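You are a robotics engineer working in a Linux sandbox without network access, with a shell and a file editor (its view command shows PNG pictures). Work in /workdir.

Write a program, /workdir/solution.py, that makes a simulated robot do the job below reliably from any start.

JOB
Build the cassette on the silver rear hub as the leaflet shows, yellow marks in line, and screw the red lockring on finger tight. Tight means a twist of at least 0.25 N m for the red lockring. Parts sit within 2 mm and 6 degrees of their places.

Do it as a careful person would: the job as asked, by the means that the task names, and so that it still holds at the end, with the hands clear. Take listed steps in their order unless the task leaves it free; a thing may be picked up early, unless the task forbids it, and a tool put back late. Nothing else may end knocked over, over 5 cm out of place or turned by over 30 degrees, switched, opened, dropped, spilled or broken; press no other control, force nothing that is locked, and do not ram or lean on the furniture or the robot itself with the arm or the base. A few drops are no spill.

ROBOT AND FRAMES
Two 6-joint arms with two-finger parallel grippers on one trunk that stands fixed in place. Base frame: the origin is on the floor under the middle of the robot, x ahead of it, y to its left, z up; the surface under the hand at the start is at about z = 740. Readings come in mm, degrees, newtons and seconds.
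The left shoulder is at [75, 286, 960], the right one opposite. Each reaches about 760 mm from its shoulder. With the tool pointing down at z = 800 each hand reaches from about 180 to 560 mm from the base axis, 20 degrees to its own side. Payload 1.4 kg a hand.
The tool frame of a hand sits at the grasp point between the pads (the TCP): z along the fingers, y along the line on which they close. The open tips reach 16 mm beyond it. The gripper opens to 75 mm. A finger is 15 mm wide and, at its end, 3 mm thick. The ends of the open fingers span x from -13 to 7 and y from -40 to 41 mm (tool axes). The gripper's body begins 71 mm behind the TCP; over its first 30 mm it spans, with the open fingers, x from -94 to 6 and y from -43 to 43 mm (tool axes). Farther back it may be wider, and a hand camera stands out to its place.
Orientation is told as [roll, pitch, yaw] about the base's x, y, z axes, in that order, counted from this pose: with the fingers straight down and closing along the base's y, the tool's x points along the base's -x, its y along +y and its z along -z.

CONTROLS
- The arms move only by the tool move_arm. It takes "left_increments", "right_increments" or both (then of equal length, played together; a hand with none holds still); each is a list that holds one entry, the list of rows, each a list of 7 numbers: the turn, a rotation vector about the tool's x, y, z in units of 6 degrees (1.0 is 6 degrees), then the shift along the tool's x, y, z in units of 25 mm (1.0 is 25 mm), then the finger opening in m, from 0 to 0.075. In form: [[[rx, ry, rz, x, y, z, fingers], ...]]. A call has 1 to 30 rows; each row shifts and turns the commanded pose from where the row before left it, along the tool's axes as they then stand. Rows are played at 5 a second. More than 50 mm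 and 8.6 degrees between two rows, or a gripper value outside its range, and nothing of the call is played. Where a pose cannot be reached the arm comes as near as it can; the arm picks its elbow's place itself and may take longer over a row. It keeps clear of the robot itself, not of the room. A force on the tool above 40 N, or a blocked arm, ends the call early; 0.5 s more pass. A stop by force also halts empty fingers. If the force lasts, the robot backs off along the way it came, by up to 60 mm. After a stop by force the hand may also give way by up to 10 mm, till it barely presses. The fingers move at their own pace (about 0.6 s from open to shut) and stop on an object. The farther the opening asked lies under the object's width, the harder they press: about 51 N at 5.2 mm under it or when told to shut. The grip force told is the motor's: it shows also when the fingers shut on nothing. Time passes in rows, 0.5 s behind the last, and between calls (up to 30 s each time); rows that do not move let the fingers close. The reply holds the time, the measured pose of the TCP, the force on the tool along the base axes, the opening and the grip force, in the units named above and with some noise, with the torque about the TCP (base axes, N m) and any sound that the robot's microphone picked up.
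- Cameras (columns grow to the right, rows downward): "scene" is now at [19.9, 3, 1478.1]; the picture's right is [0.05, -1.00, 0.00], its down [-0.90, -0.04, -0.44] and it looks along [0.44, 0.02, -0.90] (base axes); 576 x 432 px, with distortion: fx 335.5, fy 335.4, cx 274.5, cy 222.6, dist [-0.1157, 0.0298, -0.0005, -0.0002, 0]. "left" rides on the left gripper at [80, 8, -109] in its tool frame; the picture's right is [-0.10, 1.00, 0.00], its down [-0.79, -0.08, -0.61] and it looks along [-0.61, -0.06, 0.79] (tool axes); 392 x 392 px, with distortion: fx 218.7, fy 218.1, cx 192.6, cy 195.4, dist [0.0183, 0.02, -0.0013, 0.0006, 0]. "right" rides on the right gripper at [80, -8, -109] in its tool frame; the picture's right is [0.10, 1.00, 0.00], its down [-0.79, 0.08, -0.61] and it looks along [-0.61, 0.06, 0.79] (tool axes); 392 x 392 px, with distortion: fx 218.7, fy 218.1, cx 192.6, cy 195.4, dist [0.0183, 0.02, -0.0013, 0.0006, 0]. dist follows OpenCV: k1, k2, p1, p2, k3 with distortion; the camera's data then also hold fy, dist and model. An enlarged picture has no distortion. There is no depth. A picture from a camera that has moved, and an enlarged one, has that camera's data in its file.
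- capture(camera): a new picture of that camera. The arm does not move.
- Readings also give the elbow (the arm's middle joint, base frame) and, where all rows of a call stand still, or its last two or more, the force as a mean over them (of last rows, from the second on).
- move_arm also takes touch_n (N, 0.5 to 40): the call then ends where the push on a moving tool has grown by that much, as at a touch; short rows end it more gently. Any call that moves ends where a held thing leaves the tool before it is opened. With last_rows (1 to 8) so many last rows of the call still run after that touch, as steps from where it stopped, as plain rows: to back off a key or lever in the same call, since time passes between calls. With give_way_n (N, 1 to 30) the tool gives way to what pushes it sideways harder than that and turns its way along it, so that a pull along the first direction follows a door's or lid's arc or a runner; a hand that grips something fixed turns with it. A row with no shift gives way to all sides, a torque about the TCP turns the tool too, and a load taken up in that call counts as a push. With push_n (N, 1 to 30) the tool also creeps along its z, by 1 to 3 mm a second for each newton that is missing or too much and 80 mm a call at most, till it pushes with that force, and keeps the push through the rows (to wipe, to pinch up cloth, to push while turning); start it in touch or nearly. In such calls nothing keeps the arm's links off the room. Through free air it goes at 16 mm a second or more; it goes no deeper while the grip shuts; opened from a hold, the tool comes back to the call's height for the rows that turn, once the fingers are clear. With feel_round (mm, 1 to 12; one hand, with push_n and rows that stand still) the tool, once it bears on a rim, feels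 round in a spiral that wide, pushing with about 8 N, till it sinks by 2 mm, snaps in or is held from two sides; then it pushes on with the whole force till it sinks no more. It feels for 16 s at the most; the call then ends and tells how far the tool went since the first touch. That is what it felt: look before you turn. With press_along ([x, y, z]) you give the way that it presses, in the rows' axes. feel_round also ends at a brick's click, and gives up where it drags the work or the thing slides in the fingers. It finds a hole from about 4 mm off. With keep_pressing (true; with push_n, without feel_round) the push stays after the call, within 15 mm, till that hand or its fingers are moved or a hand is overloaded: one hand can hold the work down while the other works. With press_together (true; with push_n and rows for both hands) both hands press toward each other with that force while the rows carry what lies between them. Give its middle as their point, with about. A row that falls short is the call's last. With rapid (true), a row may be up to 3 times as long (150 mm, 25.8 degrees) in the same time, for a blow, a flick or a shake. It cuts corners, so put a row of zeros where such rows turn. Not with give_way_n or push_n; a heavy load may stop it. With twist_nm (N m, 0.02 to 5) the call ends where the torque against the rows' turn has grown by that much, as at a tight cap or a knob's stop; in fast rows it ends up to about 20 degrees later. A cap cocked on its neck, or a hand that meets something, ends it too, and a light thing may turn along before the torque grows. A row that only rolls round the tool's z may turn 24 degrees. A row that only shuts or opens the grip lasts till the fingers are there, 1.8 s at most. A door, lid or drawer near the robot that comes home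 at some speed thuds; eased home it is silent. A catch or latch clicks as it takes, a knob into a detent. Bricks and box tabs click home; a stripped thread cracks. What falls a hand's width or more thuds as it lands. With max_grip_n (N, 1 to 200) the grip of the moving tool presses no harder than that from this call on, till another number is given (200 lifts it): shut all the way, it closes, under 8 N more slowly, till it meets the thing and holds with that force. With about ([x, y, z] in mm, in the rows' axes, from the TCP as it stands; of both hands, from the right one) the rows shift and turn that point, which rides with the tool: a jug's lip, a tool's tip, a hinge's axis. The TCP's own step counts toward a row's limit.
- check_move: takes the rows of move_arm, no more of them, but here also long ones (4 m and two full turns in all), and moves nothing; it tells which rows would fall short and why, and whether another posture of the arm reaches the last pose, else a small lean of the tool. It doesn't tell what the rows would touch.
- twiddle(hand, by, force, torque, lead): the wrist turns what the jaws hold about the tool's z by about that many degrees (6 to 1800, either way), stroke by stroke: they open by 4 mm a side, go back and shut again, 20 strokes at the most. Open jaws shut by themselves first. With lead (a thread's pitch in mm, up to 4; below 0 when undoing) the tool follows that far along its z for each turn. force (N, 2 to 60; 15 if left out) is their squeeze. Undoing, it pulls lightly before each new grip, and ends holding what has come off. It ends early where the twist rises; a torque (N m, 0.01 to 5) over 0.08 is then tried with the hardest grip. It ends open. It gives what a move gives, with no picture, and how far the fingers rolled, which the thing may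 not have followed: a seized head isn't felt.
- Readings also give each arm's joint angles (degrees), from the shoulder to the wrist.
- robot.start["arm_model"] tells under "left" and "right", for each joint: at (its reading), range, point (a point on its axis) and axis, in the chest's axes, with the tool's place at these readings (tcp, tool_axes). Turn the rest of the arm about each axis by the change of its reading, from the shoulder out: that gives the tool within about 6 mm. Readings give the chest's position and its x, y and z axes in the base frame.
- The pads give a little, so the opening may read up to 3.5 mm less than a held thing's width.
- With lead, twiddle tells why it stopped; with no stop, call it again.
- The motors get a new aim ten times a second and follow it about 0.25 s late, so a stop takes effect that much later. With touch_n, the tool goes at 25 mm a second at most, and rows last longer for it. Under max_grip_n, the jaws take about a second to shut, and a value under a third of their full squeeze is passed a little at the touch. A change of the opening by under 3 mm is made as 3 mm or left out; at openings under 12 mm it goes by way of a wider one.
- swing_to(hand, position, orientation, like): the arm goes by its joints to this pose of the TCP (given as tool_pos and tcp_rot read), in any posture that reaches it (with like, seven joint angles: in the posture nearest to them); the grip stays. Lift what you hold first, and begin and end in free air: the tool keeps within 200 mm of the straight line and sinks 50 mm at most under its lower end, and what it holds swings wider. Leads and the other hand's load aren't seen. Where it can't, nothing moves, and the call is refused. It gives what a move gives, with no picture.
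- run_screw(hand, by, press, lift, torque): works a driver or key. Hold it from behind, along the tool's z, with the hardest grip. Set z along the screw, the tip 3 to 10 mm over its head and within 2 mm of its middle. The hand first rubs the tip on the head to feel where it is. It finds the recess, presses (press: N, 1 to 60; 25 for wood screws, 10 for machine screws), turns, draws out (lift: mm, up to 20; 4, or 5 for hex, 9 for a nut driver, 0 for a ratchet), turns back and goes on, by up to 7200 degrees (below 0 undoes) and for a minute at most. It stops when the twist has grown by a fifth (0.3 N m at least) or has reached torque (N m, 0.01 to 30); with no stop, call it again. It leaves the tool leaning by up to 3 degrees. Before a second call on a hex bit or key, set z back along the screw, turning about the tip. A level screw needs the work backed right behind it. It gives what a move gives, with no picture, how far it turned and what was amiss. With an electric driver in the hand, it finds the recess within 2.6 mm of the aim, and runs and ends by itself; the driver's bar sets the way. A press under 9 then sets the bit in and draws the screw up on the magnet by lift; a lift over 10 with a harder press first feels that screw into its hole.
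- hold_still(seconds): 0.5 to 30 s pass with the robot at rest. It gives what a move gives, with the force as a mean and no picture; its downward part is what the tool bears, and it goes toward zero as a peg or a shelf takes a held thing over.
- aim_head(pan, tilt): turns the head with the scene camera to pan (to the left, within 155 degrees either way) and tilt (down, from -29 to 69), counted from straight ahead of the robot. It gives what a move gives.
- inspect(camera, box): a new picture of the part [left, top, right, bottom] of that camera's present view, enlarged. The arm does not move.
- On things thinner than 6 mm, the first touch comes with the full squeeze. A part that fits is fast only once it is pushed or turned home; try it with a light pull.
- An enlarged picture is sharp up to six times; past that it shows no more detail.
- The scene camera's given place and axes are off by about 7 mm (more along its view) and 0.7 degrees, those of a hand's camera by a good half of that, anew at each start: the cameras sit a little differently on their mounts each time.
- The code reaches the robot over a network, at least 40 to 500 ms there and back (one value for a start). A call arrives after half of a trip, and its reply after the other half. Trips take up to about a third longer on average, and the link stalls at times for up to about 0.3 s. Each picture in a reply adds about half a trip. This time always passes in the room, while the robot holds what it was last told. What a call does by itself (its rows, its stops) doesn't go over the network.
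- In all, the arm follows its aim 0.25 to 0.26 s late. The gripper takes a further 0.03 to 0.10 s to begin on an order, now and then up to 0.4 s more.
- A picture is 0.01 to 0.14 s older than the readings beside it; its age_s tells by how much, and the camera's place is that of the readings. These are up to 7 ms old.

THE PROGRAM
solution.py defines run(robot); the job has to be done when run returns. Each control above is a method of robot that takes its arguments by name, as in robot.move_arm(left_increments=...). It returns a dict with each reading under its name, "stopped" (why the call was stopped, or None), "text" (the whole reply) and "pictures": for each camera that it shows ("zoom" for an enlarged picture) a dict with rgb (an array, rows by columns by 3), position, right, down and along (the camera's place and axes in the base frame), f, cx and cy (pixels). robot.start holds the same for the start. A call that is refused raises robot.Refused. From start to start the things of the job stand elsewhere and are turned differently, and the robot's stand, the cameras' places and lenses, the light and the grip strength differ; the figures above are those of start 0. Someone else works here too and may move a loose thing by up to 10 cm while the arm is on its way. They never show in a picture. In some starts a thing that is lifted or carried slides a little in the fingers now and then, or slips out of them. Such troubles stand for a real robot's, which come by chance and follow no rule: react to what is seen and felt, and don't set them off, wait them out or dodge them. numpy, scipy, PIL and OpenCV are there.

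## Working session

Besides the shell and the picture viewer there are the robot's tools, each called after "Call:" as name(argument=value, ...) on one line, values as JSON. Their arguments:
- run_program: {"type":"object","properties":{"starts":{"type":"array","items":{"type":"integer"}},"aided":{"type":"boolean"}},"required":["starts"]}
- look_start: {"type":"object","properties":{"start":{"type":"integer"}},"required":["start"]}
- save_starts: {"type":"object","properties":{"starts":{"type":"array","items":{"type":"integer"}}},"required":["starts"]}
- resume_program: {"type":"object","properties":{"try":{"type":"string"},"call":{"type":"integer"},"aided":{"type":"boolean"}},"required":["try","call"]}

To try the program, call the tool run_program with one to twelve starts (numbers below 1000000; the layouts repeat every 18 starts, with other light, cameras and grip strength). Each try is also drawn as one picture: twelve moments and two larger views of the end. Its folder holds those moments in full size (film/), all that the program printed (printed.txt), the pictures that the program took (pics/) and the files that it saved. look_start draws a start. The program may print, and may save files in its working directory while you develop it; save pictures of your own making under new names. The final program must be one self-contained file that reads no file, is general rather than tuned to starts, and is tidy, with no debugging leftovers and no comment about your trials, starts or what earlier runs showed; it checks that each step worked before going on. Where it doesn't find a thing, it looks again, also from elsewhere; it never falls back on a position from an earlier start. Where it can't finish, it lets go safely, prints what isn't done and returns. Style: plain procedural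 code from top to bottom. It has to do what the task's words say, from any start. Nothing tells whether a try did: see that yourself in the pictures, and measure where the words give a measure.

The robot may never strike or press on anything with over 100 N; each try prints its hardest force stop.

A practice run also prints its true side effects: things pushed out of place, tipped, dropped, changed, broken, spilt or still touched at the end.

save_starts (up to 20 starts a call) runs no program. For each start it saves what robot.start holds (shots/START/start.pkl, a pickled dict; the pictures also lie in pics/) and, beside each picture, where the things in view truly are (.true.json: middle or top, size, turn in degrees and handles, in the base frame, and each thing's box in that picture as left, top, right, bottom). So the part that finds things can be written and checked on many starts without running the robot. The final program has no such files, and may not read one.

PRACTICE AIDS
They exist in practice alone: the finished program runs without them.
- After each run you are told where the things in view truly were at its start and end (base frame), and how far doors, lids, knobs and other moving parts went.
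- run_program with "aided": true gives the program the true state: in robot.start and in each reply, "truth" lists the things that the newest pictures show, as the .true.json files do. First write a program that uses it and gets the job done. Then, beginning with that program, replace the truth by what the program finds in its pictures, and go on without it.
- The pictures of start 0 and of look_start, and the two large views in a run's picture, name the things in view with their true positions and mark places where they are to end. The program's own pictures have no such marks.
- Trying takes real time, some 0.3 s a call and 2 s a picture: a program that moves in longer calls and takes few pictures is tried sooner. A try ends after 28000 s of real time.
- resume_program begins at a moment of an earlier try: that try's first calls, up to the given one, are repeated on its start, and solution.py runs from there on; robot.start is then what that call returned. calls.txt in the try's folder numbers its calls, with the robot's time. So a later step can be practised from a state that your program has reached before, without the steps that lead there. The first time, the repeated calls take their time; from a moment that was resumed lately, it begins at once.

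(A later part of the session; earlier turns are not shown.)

```bash
cd /workdir; cat dev/src/88_lockring.py
```

```text
# ---------------------------------------------------------------- screwing the lockring on
# The arms can't stand upright over the hub, so a leaning hand turns the ring in strokes round the hub's axis.

THREAD_PITCH = 1.0
TIGHTENING_TWIST = 0.6
STROKE_STEP = 5
STROKE_OPENING = 58.0
SEATED_RING_TOP = stack_top(LEAFLET_ORDER[:-1]) + rim_height_of("lockring")


def start_thread(bench, hand):
    """Set the held lockring on the freehub and turn it in under a light push, as far as the arm allows."""
    line_up(bench, hand)
    lower(bench, hand, 3, -3)
    aims = []
    for angle in range(4, 61, 4):
        pose = over_hub(bench, hand, -3, -angle)
        if room_of(posture_for(hand, pose)) < 5 or room_of(posture_for(hand, shifted(pose, 45 * UP))) < 2:
            break
        aims.append(reading_for(hand, pose))
    play(bench, hand, aims, rest=1, twist_nm=TIGHTENING_TWIST)
    sight_held(bench, hand, 3)
    place, rotation = held_on_hub(bench, hand)
    if norm(place[:2]) > 1.6 or place[2] > 4 or norm(rotation[:2]) > 4:
        raise Trouble("the lockring doesn't sit on its thread")
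    let_go(bench, hand, 45 * UP)


def ring_grasp(bench, top, azimuth, lean):
    return compose((bench.hub[0] + top * bench.hub[1][:, 2], np.eye(3)), rim_grasp("lockring", azimuth, lean, TIP_DEPTH["lockring"]))


def plan_strokes(bench):
    """The hand, its lean and its azimuths, clockwise, for a long stroke that has room."""
    posts, plans = obstacles(bench), []
    for hand, lean in product(bench.hands.values(), range(10, 46, 5)):
        azimuths, rooms = list(range(180, -180, -STROKE_STEP)), []
        for azimuth in azimuths:
            joints = posture_for(hand, ring_grasp(bench, SEATED_RING_TOP + 5, azimuth, lean))
            free = gap_to_posts(arm_balls(hand, joints, STROKE_OPENING)[BODY], posts) > 15
            rooms.append(room_of(joints) * free)
        for first, count in product(range(len(azimuths) - 26), range(6, 27)):
            if min(rooms[first:first + count]) > 5:
                score = count + 0.5 * min(rooms[first], 16) - 0.15 * lean
                plans.append((score, hand, lean, azimuths[first:first + count]))
    if not plans:
        raise Trouble("neither hand has room to turn the lockring")
    return max(plans, key=lambda plan: plan[0])[1:]


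def sight_ring(bench, hand, span):
    """Correct the hand's true pose by the cassette, and give the height of the lockring's top over the freehub."""
    view, outline = bearings_from_hub(bench, hand, span), part_outline("lockring")
    guesses = [compose(bench.hub, ((SEATED_RING_TOP + rise) * UP, np.eye(3))) for rise in range(0, 9, 2)]
    seen, share = max((refine([view], outline, guess, [0.5, 0.5, 3, 0.5, 0.5, 0.5]) for guess in guesses), key=lambda fit: fit[1])
    note("ring", view, [(outline, seen)], share, relative(bench.hub, seen)[0])
    if share < SURE_SHARE:
        raise Trouble("the lockring can't be made out on the hub")
    return relative(bench.hub, seen)[0][2]


def stroke(bench, hand, top, lean, azimuths):
    """Take hold of the ring, turn it, and swing back. Gives how far it turned, and whether the twist stopped it."""
    spare = np.clip(top - SEATED_RING_TOP, 0, 3) / 2
    start = ring_grasp(bench, top - spare, azimuths[0], lean)
    settle_by_hub(bench, hand, start, [2.0, 2.0, 0.9 + spare])
    with suppress(Trouble):
        play(bench, hand, [], 0.0, rest=3, max_grip_n=200)
    reached, resisted = 0, False
    note("ring grip", hand.width, true_pose(hand)[0] - start[0])
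    correction = joints_for(hand.side, reading_for(hand, start)) - posture_for(hand, start)

    def aim_at(azimuth, rise):
        return pose_at(hand.side, posture_for(hand, ring_grasp(bench, top - spare + rise, azimuth, lean)) + correction)

    if is_gripping(hand, "lockring"):
        sinking = [aim_at(azimuth, THREAD_PITCH * (azimuth - azimuths[0]) / 360 - 0.5) for azimuth in azimuths[1:]]
        with suppress(Trouble):
            resisted = play(bench, hand, sinking, twist_nm=TIGHTENING_TWIST) and is_gripping(hand, "lockring")
        reached = int(np.argmin([norm(turn_vector(aim_at(a, 0)[1].T @ hand.read[1])) for a in azimuths]))
        note("stroke", reached * STROKE_STEP, resisted, hand.width, hand.force, hand.torque * 100)
    play(bench, hand, [hand.aim] * 3 + [aim_at(azimuth, 4) for azimuth in azimuths[reached::-1]], STROKE_OPENING)
    return reached * STROKE_STEP, resisted


def screw_down(bench):
    """Turn the lockring till it is down on the cassette and meets the tightening twist, and does so again."""
    hand, lean, azimuths = plan_strokes(bench)
    note("strokes", hand.name, lean, azimuths[0], azimuths[-1])
    top = stack_top(LEAFLET_ORDER) + 1
    park(bench, bench.hands[OTHER[hand.name]])
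    travel(bench, hand, ring_grasp(bench, top + 30, azimuths[0], lean), STROKE_OPENING)
    top = sight_ring(bench, hand, 15)
    glide(bench, hand, ring_grasp(bench, top + 8, azimuths[0], lean))
    top = lowest = sight_ring(bench, hand, 4)
    idle = stops = 0
    while idle < 14:
        turned_by, resisted = stroke(bench, hand, top, lean, azimuths)
        top = sight_ring(bench, hand, 4)
        stops = (stops if turned_by < 30 else 0) + (resisted and top < SEATED_RING_TOP + 1.2)
        if stops == 2:
            glide(bench, hand, shifted(true_pose(hand), 40 * UP))
            return
        idle, lowest = (0, top) if top < lowest - 0.6 else (idle + 1, lowest)
    raise Trouble("the lockring doesn't draw down tight")
```

```bash
cd /workdir; tail -40 runs/061_start409/calls.txt; cat runs/061_start409/printed.txt; echo; tail -40 runs/061_start400/calls.txt
```

```text
766 1701.1 s inspect
767 1705.2 s move_arm
768 1705.6 s inspect
769 1709.8 s move_arm
770 1710.1 s inspect
771 1712.1 s move_arm
772 1718.4 s move_arm
773 1725.3 s move_arm
774 1725.7 s inspect
775 1729.8 s move_arm
776 1730.2 s inspect
777 1734.4 s move_arm
778 1734.8 s inspect
779 1736.7 s move_arm
780 1742.6 s move_arm
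781 1749.5 s move_arm
782 1749.9 s inspect
783 1754.1 s move_arm
784 1754.4 s inspect
785 1758.6 s move_arm
786 1759.0 s inspect
787 1761.0 s move_arm
788 1766.9 s move_arm
789 1773.8 s move_arm
790 1774.2 s inspect
791 1778.4 s move_arm
792 1778.8 s inspect
793 1780.8 s move_arm
794 1782.7 s move_arm
795 1785.2 s move_arm
796 1785.5 s inspect
797 1789.8 s move_arm
798 1790.1 s inspect
799 1792.1 s move_arm
800 1793.5 s move_arm
801 1795.6 s move_arm
802 1796.0 s inspect
803 1798.2 s move_arm
804 1803.9 s move_arm
805 1807.8 s move_arm
The cassette is built and the lockring is tight.

784 1560.4 s inspect
785 1562.1 s move_arm
786 1567.8 s move_arm
787 1574.5 s move_arm
788 1574.7 s inspect
789 1578.7 s move_arm
790 1578.9 s inspect
791 1582.8 s move_arm
792 1583.0 s inspect
793 1586.9 s move_arm
794 1587.1 s inspect
795 1588.9 s move_arm
796 1594.6 s move_arm
797 1601.3 s move_arm
798 1601.5 s inspect
799 1605.5 s move_arm
800 1605.7 s inspect
801 1609.6 s move_arm
802 1609.9 s inspect
803 1613.8 s move_arm
804 1614.0 s inspect
805 1615.9 s move_arm
806 1622.4 s move_arm
807 1629.0 s move_arm
808 1629.2 s inspect
809 1633.1 s move_arm
810 1633.3 s inspect
811 1635.1 s move_arm
812 1637.9 s move_arm
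813 1640.4 s move_arm
814 1640.6 s inspect
815 1644.6 s move_arm
816 1644.8 s inspect
817 1647.1 s move_arm
818 1648.4 s move_arm
819 1650.3 s move_arm
820 1650.5 s inspect
821 1652.5 s move_arm
822 1658.7 s move_arm
823 1662.5 s move_arm
```

```bash
cd /workdir; ls runs/061_start409 | head -20; ls runs/061_start409/pics | tail -5; ls runs/061_start409/film; for r in runs/061_start4*; do echo $r; awk '{t=$2; if (prev!="") print $1, t-prev, $4; prev=t}' $r/calls.txt | tail -24 | awk '{printf "%s%.1f ", ($3=="inspect"?"i":""), $2} END {print ""}'; done
```

```text
calls.txt
film
film.png
pics
printed.txt
solution.py
859_zoom.png
861_zoom.json
861_zoom.png
865_zoom.json
865_zoom.png
00_0s.png
01_41s.png
02_95s.png
03_168s.png
04_270s.png
05_422s.png
06_588s.png
07_818s.png
08_1016s.png
09_1261s.png
10_1477s.png
11_1808s.png
runs/061_start400
i0.2 3.9 i0.3 3.9 i0.2 1.9 6.5 6.6 i0.2 3.9 i0.2 1.8 2.8 2.5 i0.2 4.0 i0.2 2.3 1.3 1.9 i0.2 2.0 6.2 3.8 
runs/061_start401
i0.2 3.9 i0.2 4.0 i0.2 2.3 1.8 2.6 i0.2 4.0 i0.2 3.9 i0.3 3.9 i0.2 4.0 i0.2 1.8 2.5 2.9 i0.2 2.2 6.6 3.8 
runs/061_start402
i0.1 1.5 2.5 2.8 i0.0 3.8 i0.0 1.5 1.3 2.0 i0.1 3.7 i0.1 3.7 i0.1 3.7 i0.1 1.5 1.3 2.0 i0.1 1.9 6.3 3.6 
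runs/061_start403
i0.4 4.1 i0.4 1.9 6.3 6.9 i0.4 4.2 i0.4 1.9 8.0 4.9 i0.4 4.2 i0.3 4.2 i0.4 1.9 2.4 2.5 i0.4 2.3 6.8 3.9 
runs/061_start404
2.0 1.7 i0.1 3.7 i0.1 3.8 i0.0 3.7 i0.1 3.7 i0.0 3.7 i0.1 3.7 i0.0 3.7 i0.1 1.5 1.4 2.0 i0.0 1.9 6.5 3.5 
runs/061_start405
i0.1 3.7 i0.1 1.5 5.2 6.7 i0.0 3.8 i0.1 3.8 i0.0 1.6 8.0 5.4 i0.1 3.8 i0.1 1.5 1.1 1.8 i0.1 1.9 6.9 3.7 
runs/061_start406
i0.1 3.8 i0.1 3.9 i0.1 1.6 5.5 6.8 i0.1 3.8 i0.3 1.5 5.2 3.3 i0.1 3.8 i0.0 1.6 1.3 2.0 i0.1 1.9 6.5 3.6 
runs/061_start407
i0.1 3.9 i0.2 4.0 i0.2 1.6 1.3 1.9 i0.2 4.0 i0.1 4.1 i0.2 3.9 i0.2 3.9 i0.2 1.7 1.4 2.2 i0.2 2.2 6.1 3.7 
runs/061_start408
1.6 1.6 i0.1 3.9 i0.1 3.8 i0.1 1.5 9.0 6.2 i0.1 3.8 i0.2 3.8 i0.1 3.8 i0.1 1.6 1.3 1.8 i0.1 1.8 6.9 3.6 
runs/061_start409
i0.4 4.2 i0.3 4.2 i0.4 2.0 5.9 6.9 i0.4 4.2 i0.4 2.0 1.9 2.5 i0.3 4.3 i0.3 2.0 1.4 2.1 i0.4 2.2 5.7 3.9 
runs/061_start410
i0.2 3.9 i0.2 1.6 5.8 6.7 i0.1 3.9 i0.2 1.7 8.1 5.3 i0.2 3.9 i0.2 3.9 i0.2 1.7 1.1 1.7 i0.2 2.1 6.1 3.8 
runs/061_start411
5.8 6.8 i0.2 4.0 i0.1 4.0 i0.2 1.7 7.4 4.5 i0.2 3.9 i0.2 3.9 i0.2 3.9 i0.2 1.7 2.1 2.3 i0.3 1.9 5.8 3.7 
```

```bash
cd /workdir; for r in runs/057_* runs/060_*; do echo $r; grep -a -E "strokes|stroke |ring " $r/log.txt | tail -12 | cut -c1-200; done | head -220
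```

```text
runs/057_start200
[829 1646s] ring grip 37.80 [-1.3 -1.7 -0.6]
[830 1651s] stroke 125 False 37.50 [-1.9 -1.2  0.8] [11. 14. 12.]
[832 1658s] ring #508 0.97 [ 0.  -0.   5.8]
[839 1673s] ring grip 37.10 [ 0.4 -0.8  0.4]
[840 1682s] stroke 120 False 37.10 [-2.8 -1.7 -0.9] [ 8. 11. 59.]
[842 1688s] ring #513 0.92 [-0.  -0.1  5.5]
[845 1695s] ring grip 37.20 [-0.8  0.   0.4]
[846 1701s] stroke 45 True 37.10 [-1.6 -1.8 -0.1] [ 0. -2. -3.]
[848 1704s] ring #516 0.91 [-0.  -0.   5.5]
[853 1715s] ring grip 38.40 [-0.5  0.   0.7]
[854 1717s] stroke 15 True 37.10 [-0.5  0.   0.7] [-12.  -5.  -7.]
[856 1720s] ring #520 0.93 [-0.  -0.1  5.4]
runs/057_start201
[752 1372s] ring grip 38.20 [-0.5 -0.5  0. ]
[753 1378s] stroke 125 False 38.20 [-0.8  1.   0.9] [ 0. 49.  1.]
[755 1384s] ring #474 0.92 [-0.1 -0.1  6. ]
[760 1394s] ring grip 38.20 [0.5 0.3 0.5]
[761 1399s] stroke 125 False 38.20 [ 1.6 -0.7  2.7] [ 0. 29. 12.]
[763 1406s] ring #478 0.92 [-0.1 -0.1  5.6]
[768 1416s] ring grip 38.20 [-1.  -0.6  0.7]
[769 1424s] stroke 105 True 37.10 [ 1.2 -0.3 -0.1] [-1.  7. -2.]
[771 1430s] ring #482 0.91 [-0.1 -0.1  5.6]
[778 1443s] ring grip 37.90 [-0.5 -0.5  0.1]
[779 1445s] stroke 20 True 37.00 [ 2.3 -1.1  0.7] [-5. -3. -5.]
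[781 1448s] ring #487 0.90 [-0.1 -0.1  5.7]
runs/057_start202
[749 1480s] ring grip 37.80 [-0.2  0.6 -0.4]
[750 1486s] stroke 125 False 37.80 [ 1.  -1.7  2.2] [  2. -23.   8.]
[752 1492s] ring #477 0.93 [-0.1 -0.   5.9]
[755 1499s] ring grip 37.80 [0.9 1.4 0.7]
[756 1504s] stroke 125 False 37.80 [ 0.4 -1.9  1.2] [  4. -34.  13.]
[758 1511s] ring #480 0.91 [-0.2 -0.1  5.6]
[767 1530s] ring grip 38.00 [-1.3 -1.3  0.8]
[768 1537s] stroke 65 True 38.00 [-0.7 -0.3  0.1] [ 2.  1. -2.]
[770 1542s] ring #486 0.89 [-0.2 -0.1  5.5]
[773 1548s] ring grip 37.80 [-0.2  0.1  0.2]
[774 1549s] stroke 5 True 37.80 [ 0.5 -0.4 -1.2] [ 2.  1. -5.]
[776 1551s] ring #489 0.88 [-0.2 -0.1  5.5]
runs/057_start203
[815 1669s] ring grip 37.20 [ 0.1 -1.7  0.6]
[816 1675s] stroke 125 False 37.20 [-1.6 -1.7  0.1] [-14.   8.   7.]
[818 1682s] ring #530 0.90 [-0.1 -0.1  5.8]
[823 1693s] ring grip 37.50 [ 0.1 -0.3  0.2]
[824 1699s] stroke 125 False 37.20 [-3.1 -2.7  0.2] [2. 0. 9.]
[826 1706s] ring #534 0.91 [-0.1 -0.   5.7]
[831 1717s] ring grip 37.00 [ 0.5 -2.6  0.4]
[832 1725s] stroke 80 True 37.00 [-1.2  1.3  1. ] [-2. -1. -4.]
[834 1730s] ring #538 0.92 [-0.1 -0.2  5.5]
[837 1737s] ring grip 37.90 [ 0.2 -0.7  0.5]
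[838 1739s] stroke 25 True 37.20 [-1.2 -1.6 -1.6] [3. 3. 3.]
[840 1742s] ring #541 0.93 [-0.1 -0.2  5.4]
runs/057_start204
[810 1686s] ring grip 36.90 [ 0.5 -1.5 -0.1]
[811 1692s] stroke 125 False 36.90 [-4.7 -4.  -2.1] [ 17. -16.  21.]
[813 1699s] ring #529 0.93 [-0.2 -0.1  5.6]
[818 1710s] ring grip 37.20 [-0.1  0.  -0.3]
[819 1717s] stroke 55 True 36.90 [-0.1 -0.3 -0.9] [11.  3.  4.]
[821 1722s] ring #533 0.93 [-0.1 -0.1  5.6]
[824 1728s] ring grip 37.20 [ 0.7 -1.7 -0.5]
[825 1732s] stroke 25 False 0.00 [0.  0.4 0. ] [ 0. -4.  1.]
[827 1735s] ring #536 0.92 [-0.1 -0.1  5.6]
[836 1755s] ring grip 37.20 [ 0.9 -1.5  0.2]
[837 1756s] stroke 5 True 36.90 [-1.6 -0.1 -0.6] [ 3.  5. -6.]
[839 1758s] ring #542 0.93 [-0.1 -0.1  5.6]
runs/057_start205
[803 1423s] ring grip 37.10 [ 0.6 -1.   1.8]
[804 1428s] stroke 125 False 37.10 [-6.3 -3.9  0.2] [ 19. -40.   8.]
[806 1435s] ring #521 0.90 [-0.1 -0.1  5.7]
[809 1440s] ring grip 37.10 [-0.3 -2.1  0.1]
[810 1446s] stroke 125 False 37.10 [-3.7 -2.6 -0.6] [-6. 22. 28.]
[812 1453s] ring #524 0.85 [-0.2 -0.2  5.4]
[815 1458s] ring grip 37.10 [ 0.2 -2.1  0.6]
[816 1464s] stroke 40 True 37.10 [0.4 0.1 0.5] [ 1. -9.  0.]
[818 1467s] ring #527 0.87 [-0.2 -0.2  5.3]
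[825 1480s] ring grip 38.10 [ 0.5 -1.3  0.1]
[826 1482s] stroke 15 True 37.10 [-3.5 -0.8  1.4] [ -2. -10.  -9.]
[828 1484s] ring #532 0.86 [-0.2 -0.2  5.3]
runs/057_start206
[809 1587s] ring grip 37.10 [-1.1 -1.   0.2]
[810 1593s] stroke 125 False 37.10 [ 0.8 -0.6 -2.2] [-1. 26.  0.]
[812 1600s] ring #528 0.93 [-0.2 -0.   5.6]
[815 1606s] ring grip 37.10 [-1.7 -1.3 -0.2]
[816 1615s] stroke 125 False 37.10 [-5.1  0.4 -3. ] [-1. -4. 49.]
[818 1622s] ring #531 0.89 [-0.2 -0.1  5.5]
[825 1637s] ring grip 37.10 [0.9 0.7 2.2]
[826 1639s] stroke 10 True 36.70 [-1.6  1.3 -2.2] [8. 0. 4.]
[828 1641s] ring #536 0.91 [-0.1 -0.1  5.5]
[837 1660s] ring grip 37.70 [0.4 0.1 0.5]
[838 1662s] stroke 10 True 37.10 [-1.4  2.1 -1.9] [ 5. -2. -9.]
[840 1664s] ring #542 0.90 [-0.2 -0.1  5.5]
runs/057_start207
[723 1506s] ring grip 38.10 [ 0.7  0.1 -0.5]
[724 1512s] stroke 115 False 38.10 [-4.2 -5.4 -0.5] [-7.  8. 14.]
[726 1518s] ring #445 0.91 [-0.1 -0.1  5.7]
[729 1525s] ring grip 37.80 [ 0.2 -0.6  0. ]
[730 1533s] stroke 115 False 37.00 [-4.9 -5.1 -0.3] [11. -6. 58.]
[732 1540s] ring #448 0.93 [-0.1 -0.1  5.6]
[735 1546s] ring grip 37.80 [-0.1  1.  -0.2]
[736 1548s] stroke 10 True 37.80 [-0.9 -0.3 -1.8] [12. 26. 17.]
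[738 1551s] ring #451 0.93 [-0.1 -0.1  5.6]
[741 1557s] ring grip 37.50 [ 0.3 -0.4 -0.1]
[742 1558s] stroke 10 True 37.00 [-2.2 -0.7 -0.1] [ 7.  5. -2.]
[744 1561s] ring #454 0.93 [-0.1 -0.2  5.6]
runs/057_start208
[845 1789s] ring grip 37.20 [-1.3 -0.5  0.1]
[846 1795s] stroke 120 False 37.20 [-1.7  0.3 -0.4] [ 3. 27. 12.]
[848 1801s] ring #559 0.72 [-0.2  0.   5.7]
[853 1813s] ring grip 37.20 [-1.1 -1.3  0.2]
[854 1820s] stroke 120 False 37.20 [-5.7  1.3  0.1] [ -5. -11.  24.]
[856 1826s] ring #563 0.78 [-0.2  0.   5.6]
[861 1838s] ring grip 37.20 [-0.2 -0.4  1. ]
[862 1844s] stroke 45 True 37.20 [ 0.1 -0.2  0.7] [17. -7.  6.]
[864 1847s] ring #567 0.79 [-0.2  0.   5.6]
[867 1854s] ring grip 37.50 [-0.9 -0.2  0.7]
[868 1856s] stroke 15 True 37.20 [0.1 0.5 0. ] [18.  1.  2.]
[870 1858s] ring #570 0.82 [-0.2  0.   5.6]
runs/057_start209
[722 1346s] ring grip 37.20 [ 0.8 -2.  -0.1]
[723 1352s] stroke 125 False 37.00 [3.1 3.1 3. ] [13.  8.  3.]
[725 1358s] ring #447 0.90 [-0.  0.  6.]
[728 1364s] ring grip 37.00 [ 0.2 -2.8 -0.6]
[729 1370s] stroke 125 False 37.00 [-3.9 -2.  -1.1] [24. -8.  8.]
[731 1377s] ring #450 0.91 [-0.  -0.1  5.6]
[736 1386s] ring grip 37.00 [ 0.2 -0.5 -0.6]
[737 1395s] stroke 90 True 37.00 [0.6 0.5 0.7] [10. -6. -2.]
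[739 1400s] ring #454 0.91 [ 0.  -0.2  5.5]
[742 1406s] ring grip 37.00 [ 1.  -1.6 -0.6]
[743 1407s] stroke 5 True 37.00 [-1.7 -0.2  0.7] [ 2.  5. -6.]
[745 1409s] ring #457 0.89 [ 0.  -0.2  5.5]
runs/057_start210
[739 1584s] ring grip 37.80 [-1.1  1.8  1.5]
[740 1590s] stroke 125 False 37.20 [0.2 1.  1.1] [-11.   4.  20.]
[742 1596s] ring #472 0.83 [ 0.1 -0.1  5.6]
[751 1617s] ring grip 37.20 [-0.9  0.6  2.3]
[752 1622s] stroke 50 False 0.00 [-2.7 -1.2 -0.6] [0. 1. 3.]
[754 1626s] ring #478 0.83 [ 0.1 -0.1  5.6]
[757 1633s] ring grip 37.80 [-1.   0.7  0.4]
[758 1636s] stroke 20 True 37.20 [-0.5  0.5  1. ] [-4. 11. -2.]
[760 1639s] ring #481 0.85 [ 0.1 -0.2  5.5]
[773 1668s] ring grip 37.80 [-0.6  0.6  0.6]
[774 1669s] stroke 5 True 37.80 [-1.2 -0.4 -0.3] [0. 3. 5.]
[776 1672s] ring #489 0.85 [ 0.1 -0.2  5.5]
runs/057_start211
[765 1407s] ring grip 37.70 [-0.9 -0.8  0.2]
[766 1413s] stroke 125 False 37.40 [-2.3  1.   0.1] [0. 2. 8.]
[768 1419s] ring #486 0.88 [ 0. -0.  6.]
[773 1429s] ring grip 37.40 [0.7 0.7 1. ]
[774 1434s] stroke 125 False 37.10 [-2.7  0.8 -0.6] [ 7. -9. 10.]
[776 1441s] ring #490 0.84 [-0.2  0.   5.7]
[781 1451s] ring grip 37.40 [-0.3  0.2  0.8]
[782 1459s] stroke 85 True 37.10 [-0.1 -0.7  0.8] [-7. 12. -7.]
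[784 1464s] ring #494 0.89 [-0.2  0.   5.6]
[787 1470s] ring grip 37.40 [0.2 0.7 0.6]
[788 1471s] stroke 5 True 37.40 [ 0.5  1.3 -0.5] [1. 2. 5.]
[790 1473s] ring #497 0.88 [-0.2  0.   5.6]
runs/060_start207
[815 1624s] ring grip 37.30 [ 0.8 -2.4 -0.8]
[816 1629s] stroke 115 False 37.30 [-3.  -2.3  0.1] [-3. 12.  8.]
[818 1636s] ring #467 0.94 [-0.  -0.1  6. ]
[821 1642s] ring grip 37.00 [-0.2 -2.7 -1. ]
[822 1648s] stroke 115 False 37.00 [-2.9 -2.8 -1.2] [ 8. -4.  8.]
[824 1654s] ring #470 0.94 [-0.1 -0.1  5.8]
[827 1660s] ring grip 37.00 [ 0.5 -3.   0.2]
[828 1669s] stroke 95 True 37.00 [2.2 2.9 2.4] [0. 5. 4.]
[830 1674s] ring #473 0.93 [-0.2 -0.1  5.6]
[841 1698s] ring grip 37.00 [ 0.6  0.3 -0.1]
[842 1699s] stroke 5 True 37.00 [-1.9  0.1  0.6] [ 2.  2. -4.]
[844 1701s] ring #480 0.93 [-0.2 -0.1  5.6]
runs/060_start208
[851 1782s] ring grip 37.20 [-1.6 -0.6  0.4]
[852 1791s] stroke 115 False 37.20 [-4.4  1.2 -0.4] [ -1. -18.  40.]
[854 1797s] ring #492 0.82 [-0.2  0.2  5.7]
[865 1822s] ring grip 37.50 [-0.1  0.4  0.8]
[866 1824s] stroke 25 False 9.30 [-1.9  2.  -1.3] [4. 0. 5.]
[868 1827s] ring #499 0.85 [-0.2  0.1  5.7]
[877 1848s] ring grip 36.90 [0.4 0.2 0.7]
[878 1850s] stroke 5 True 36.90 [-0.2  3.  -0.6] [13.  6. -1.]
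[880 1852s] ring #505 0.83 [-0.2  0.1  5.6]
[889 1872s] ring grip 37.50 [0.2 0.1 0.6]
[890 1874s] stroke 10 True 36.90 [-1.   2.3  0.5] [14. 10.  0.]
[892 1876s] ring #511 0.85 [-0.2  0.1  5.7]
runs/060_start219
[900 1588s] ring grip 37.20 [-1.3 -1.7 -0.1]
[901 1593s] stroke 125 False 37.20 [-2.2  1.1  0.1] [  9. -39.  -1.]
[903 1600s] ring #542 0.95 [-0.1  0.2  6. ]
[906 1606s] ring grip 37.20 [-0.3 -0.1 -0.3]
[907 1611s] stroke 125 False 37.20 [-5.8  3.   0.2] [  9. -33.  28.]
[909 1618s] ring #545 0.92 [-0.1 -0.   5.6]
[920 1639s] ring grip 37.20 [ 0.1 -0.5  0.6]
[921 1646s] stroke 75 True 37.20 [ 0.9 -0.4 -0.4] [-5. -1. -4.]
[923 1651s] ring #552 0.96 [-0.1 -0.1  5.5]
[928 1660s] ring grip 38.00 [ 0.9 -0.2  0.3]
[929 1662s] stroke 5 True 37.60 [-0.5  0.9 -1. ] [ 6.  4. -8.]
[931 1664s] ring #556 0.99 [-0.1 -0.1  5.6]
runs/060_start300
[860 1630s] ring grip 37.80 [ 0.7 -0.1  1.5]
[861 1635s] stroke 125 False 37.80 [-1.2  1.3  1.2] [-28.  11.   7.]
[863 1642s] ring #506 0.86 [0. 0. 6.]
[866 1648s] ring grip 37.80 [0.8 1.1 0.2]
[867 1657s] stroke 120 False 37.40 [-1.8 -1.6 -0.1] [-2. 12. 46.]
[869 1663s] ring #509 0.88 [ 0.1 -0.1  5.7]
[872 1670s] ring grip 37.10 [0.4 0.6 0.7]
[873 1676s] stroke 55 True 37.10 [-0.2  0.4 -0.7] [-19. -12.  -3.]
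[875 1680s] ring #512 0.92 [-0.  -0.1  5.6]
[882 1694s] ring grip 37.40 [ 1.1 -0.3  0.8]
[883 1695s] stroke 0 True 37.40 [ 0.6 -1.   0.2] [-1. 16.  1.]
[885 1697s] ring #517 0.87 [ 0.  -0.1  5.6]
```

```bash
cd /workdir; cat dev/mk.sh dev/res.py dev/full.py; cat dev/harness.py; cat dev/src/90_job.py
```

```text
#!/bin/bash
# mk.sh experiment.py [run:checkpoint:stop ...]
cd /workdir; for f in dev/src/*.py; do cat $f; echo; echo; done > solution.py; cat dev/harness.py dev/steps.py $1 >> solution.py
shift; echo "STATES=[]" >> solution.py
for a in "$@"; do IFS=: read r c s <<< "$a"; echo "STATES.append(('$(cat runs/$r/cp_$c.txt)',(${s:-99},${c#*_})))" >> solution.py; grep "CHECKPOINT $c " runs/$r/log.txt | sed "s/^/$r /"; done; python3 -m py_compile solution.py
class Enough(Exception): pass
_cp=checkpoint
def checkpoint(bench,name):
    _cp(bench,name)
    if len(bench.stack)>=DEV.stop[0]: raise Enough
def run(robot):
    bench,x=restore(robot)
    try:
        if DEV.stop[1]: take_stock(bench)
        work_through(bench); print('done')
    except Trouble as t: print('Not finished',t)
    except Enough: print('enough')
    stand_back(bench)

import pickle,time,base64,zlib,os
np.set_printoptions(precision=1,suppress=True,linewidth=200)
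DEV=SimpleNamespace(n=0,calls=0,clock=0,save=True,log=open('log.txt','w'),texts=open('texts.txt','w'))
def fmt(v):
    return f'{v:.2f}' if isinstance(v,(float,np.floating)) else str(v)
def note(tag,*a):
    if a and isinstance(a[0],(dict,list)):
        views,items=a[:2]; a=a[2:]; name=tag
        for view in views if isinstance(views,list) else [views]:
            DEV.n+=1; tag=f'{name} #{DEV.n}'
            os.makedirs('fit',exist_ok=True)
            im=((view['image']/255.)**.7*255).astype(np.uint8); im=cv2.resize(im,None,fx=1.5,fy=1.5,interpolation=cv2.INTER_CUBIC)
            for outline,pose in items:
                P,u,n,w=projected_edges(view,outline,pose)
                if len(P):
                    o,s=nearest_edges(view,u,n,1.5)
                    for p,b,c in zip(u,o,s): cv2.circle(im,tuple(int(round((v+.5)*12-4)) for v in p),7,(0,255,0) if abs(b)<.8 and c>.3 else (255,0,0),-1,cv2.LINE_AA,3)
            cv2.putText(im,tag,(5,18),0,.6,(255,255,0),2); cv2.imwrite(f'fit_{DEV.n:03d}.jpg',im[...,::-1])
            pickle.dump(({k:v for k,v in view.items() if k not in('image','edge maps','hidden')},view['image'].astype(np.uint8),[p for _,p in items]),open(f'fit_{DEV.n:03d}.pkl','wb'))
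    print(f'[{DEV.calls} {DEV.clock:.0f}s]',tag,*map(fmt,a),file=DEV.log,flush=True)
class Counting:
    def __init__(s,r): s.r=r; s.start=r.start; s.Refused=r.Refused
    def __getattr__(s,k):
        def f(**kw):
            r=getattr(s.r,k)(**kw); DEV.calls+=1; DEV.clock=r.get('clock',DEV.clock); DEV.last=r
            if r.get('stopped'): note('STOPPED',r['stopped'])
            if k=='move_arm':
                t=r['text']; i=t.find('clock'); h=' '.join(t[:i].split())
                j=[l for l in t[i:].split('\n') if l.strip() and not l.startswith(('clock','left_','right_','chest','head'))]
                print(DEV.calls,h,j,file=DEV.texts,flush=True)
            return r
        return f
def checkpoint(bench,name,**extra):
    robot,bench.robot=bench.robot,None; L=bench.lenses
    bench.lenses={k:{**v,'image':np.zeros(v['image'].shape,np.uint8)} for k,v in L.items()}
    P=bench.parts; bench.parts=[SimpleNamespace(kind=p.kind,pose=p.pose) for p in P]
    open(f'cp_{name}.txt','w').write(base64.b64encode(zlib.compress(pickle.dumps((bench,extra,DEV.calls)))).decode())
    bench.robot,bench.lenses,bench.parts=robot,L,P; note('CHECKPOINT',name,DEV.calls)
def restore(robot):
    r=robot.hold_still(seconds=0.5)
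    S=[(pickle.loads(zlib.decompress(base64.b64decode(s))),stop) for s,stop in STATES]
    (bench,extra,DEV.calls),DEV.stop=min(S,key=lambda s:sum(norm(h.read[0]-r[h.name+'_tool_pos']) for h in s[0][0].hands.values())); bench.robot=Counting(robot); DEV.calls+=1
    for h in bench.hands.values():
        if h.held:
            h.held.__dict__.setdefault('yaw',0.); h.held.__dict__.setdefault('bearings',(h.shift,h.twist))
            if not hasattr(h.held,'home'): h.held.home=h.held.part.pose
    DEV.first_failures=extra.get('failures',0)
    bench.stack=[k[0] if isinstance(k,tuple) else k for k in bench.stack]
    for k in ('loose','grasp'): bench.__dict__.setdefault(k,None)
    bench.__dict__.setdefault('missed',[])
    if bench.grasp: bench.grasp.__dict__.setdefault('askew',0)
    if not hasattr(bench,'homes'):
        bench.homes=[SimpleNamespace(kind=p.kind,pose=p.pose) for p in bench.parts]+[SimpleNamespace(kind=h.held.kind,pose=h.held.home) for h in bench.hands.values() if h.held]
    return bench,SimpleNamespace(**extra)
def snap(bench,cam,centre,radius,tag='snap'):
    note(tag,look(bench,cam,centre,radius),[])
_stp=learn_true_pose
def learn_true_pose(hand,pose):
    _stp(hand,pose)
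    with open('pairs.txt','a') as f: print(hand.side,int(hand.held is not None),DEV.calls,*np.r_[hand.read[0],turn_vector(hand.read[1]),pose[0],turn_vector(pose[1])].round(3),file=f)
def truth(bench,*names):
    r=bench.robot.capture(camera='scene')
    for t in r.get('truth',[]):
        if any(n in str(t.get('name',t)) for n in names): note('TRUTH',str({k:v for k,v in t.items() if k not in('box','size','handles')}))
# ---------------------------------------------------------------- the job

HEAD_POSES = ((0, 62), (-14, 56), (14, 56))
TRIES = 8


def holding_hand(bench):
    return next((hand for hand in bench.hands.values() if hand.held), None)


def stand_back(bench):
    """Take both hands, with what they still hold, out of the scene camera's way."""
    for hand in sorted(bench.hands.values(), key=lambda hand: norm(hand.read[0] - (bench.hub or hand.read)[0])):
        at_hub = hand.held and norm(held_on_hub(bench, hand)[0][:2]) < 30
        if hand.held and hand.width < EMPTY_WIDTH:
            let_go(bench, hand, 10 * UP)
            bench.loose = bench.loose if at_hub else None
        elif at_hub:
            aims = line(hand.aim, shifted(hand.aim, max(38 - held_on_hub(bench, hand)[0][2], 0) * UP), 2.5)
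            play(bench, hand, trembling(hand, aims, np.linspace(1.4, 0, len(aims))), rest=1)
        with suppress(Trouble):
            park(bench, hand)
    for hand in bench.hands.values():
        park(bench, hand)


def survey(bench):
    """Find the hub and the parts that aren't on it or in a hand. If any is missing, turn the head and then use the hands' cameras."""
    kinds = None
    for pan, tilt in HEAD_POSES:
        aim_head(bench, pan, tilt)
        plan = plan_view(bench)
        hub = find_hub(bench, plan)
        if hub:
            bench.hub = hub
            under_way = holding_hand(bench) or bench.loose and sight_on_hub(bench, bench.loose.kind, ["scene"])
            kinds = LEAFLET_ORDER[len(bench.stack) + bool(under_way):]
            found = find_parts(bench, plan, kinds)
            bench.parts = [part for part in found if at_home(bench, part)]
            search_from_head(bench, kinds, [part for part in found if not at_home(bench, part)])
            if len(bench.parts) == len(kinds):
                break
    if kinds is None:
        raise Trouble("the hub can't be found")
    if not holding_hand(bench):
        search_from_hands(bench, kinds)
    if len(bench.parts) == len(kinds) and not under_way:
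        bench.loose = None
    for part in bench.parts:
        if part.kind not in SPROCKETS:
            part.pose = part.pose[0], part.pose[1] @ about("z", heading(bench.hub[1]) - heading(part.pose[1]))
        if at_home(bench, part) and not any(lies_on(part, home) for home in bench.homes):
            bench.homes.append(SimpleNamespace(kind=part.kind, pose=part.pose))
    levels = [home.pose[0][2] for home in bench.homes if home.kind in SPROCKETS]
    if levels:
        bench.floor = np.median(levels) - 22
    note("survey", len(bench.parts), bench.hub[0], heading(bench.hub[1]), bench.floor)


def take_stock(bench):
    """Stand back and see how things lie. Parts that have fallen go back on their pedestals."""
    for _ in range(4):
        stand_back(bench)
        survey(bench)
        fallen = [part for part in bench.parts if not at_home(bench, part)]
        if not fallen or holding_hand(bench):
            return
        retrieve(bench, max(fallen, key=lambda part: part.pose[0][2]))
    raise Trouble(f"the {name_of(fallen[0].kind)} doesn't stay on its pedestal")


def fetch(bench, kind):
    """Pick up the nearest part of this kind, planning anew if the hand's camera sees it turned otherwise."""
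    parts = [part for part in bench.parts if part.kind == kind]
    if not parts:
        raise Trouble(f"the {name_of(kind)} can't be found")
    part, failed = nearest(parts, bench.hub[0]), bench.grasp
    for _ in range(3):
        bench.grasp, planned = plan_grasp(bench, part, failed), part.pose
        hand, take = bench.grasp.hand, bench.grasp.take
        note("PART", kind, hand.name, bench.grasp.info, tilt_of(bench.grasp.tip), bench.grasp.askew, np.degrees(np.arcsin(-take[1][2, 2])))
        watch_hub(bench, bench.hands[OTHER[hand.name]], bench.grasp.postures)
        travel(bench, hand, shifted(way_in(part, take)[0], 15 * UP), opening_for(kind, take))
        sight_part(bench, hand, part, 22)
        if part.pose is planned:
            break
    pick(bench, part, bench.grasp)


def put_on(bench, kind):
    """Take up the step for this part where it stands: fetch it, put it on the hub and see it seated."""
    if holding_hand(bench) or bench.loose:
        watch_hub(bench, bench.hands[OTHER[bench.grasp.hand.name]], bench.grasp.postures[:4])
    else:
        fetch(bench, kind)
    hand = bench.grasp.hand
    if hand.held:
        carry_to_hub(bench, hand)
        (start_thread if kind == "lockring" else put_on_splines)(bench, hand)
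    see_seated(bench, hand, kind)
    bench.stack.append(kind)
    bench.grasp = bench.loose = None


def work_through(bench):
    """Do the leaflet's steps in their order. After any trouble stand back, look again and go on from there."""
    failures = 0
    while True:
        checkpoint(bench, f"{len(bench.stack)}_{failures}")  # note
        try:
            if failures > 1 and holding_hand(bench) and not is_pinched(holding_hand(bench).held.kind):
                stand_back(bench)
                if holding_hand(bench):
                    put_back(bench, holding_hand(bench))
            if failures or bench.hub is None:
                take_stock(bench)
            for hand in bench.hands.values():
                if not hand.sightings:
                    watch_hub(bench, hand)
            if len(bench.stack) == len(LEAFLET_ORDER):
                return screw_down(bench)
            put_on(bench, LEAFLET_ORDER[len(bench.stack)])
            failures = 0
        except (Trouble, bench.robot.Refused) as trouble:
            failures += 1
            note("TROUBLE", trouble)
            truth(bench, "")  # note
            if failures == TRIES:
                raise
            print(f"Looking again, because {trouble}.")


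def run(robot):
    bench = new_bench(robot)
    try:
        stand_back(bench)
        for hand in bench.hands.values():
            calibrate_camera(bench, hand)
        work_through(bench)
        print("The cassette is built and the lockring is tight.")
    except (Trouble, robot.Refused) as trouble:
        undone = [f"putting on the {name_of(kind)}" for kind in LEAFLET_ORDER[len(bench.stack):]]
        print(f"Stopped, because {trouble}. Not done: {', '.join(undone + ['tightening the lockring'])}.")
    with suppress(Trouble, robot.Refused):
        stand_back(bench)
        if holding_hand(bench):
            put_back(bench, holding_hand(bench))
            stand_back(bench)
```

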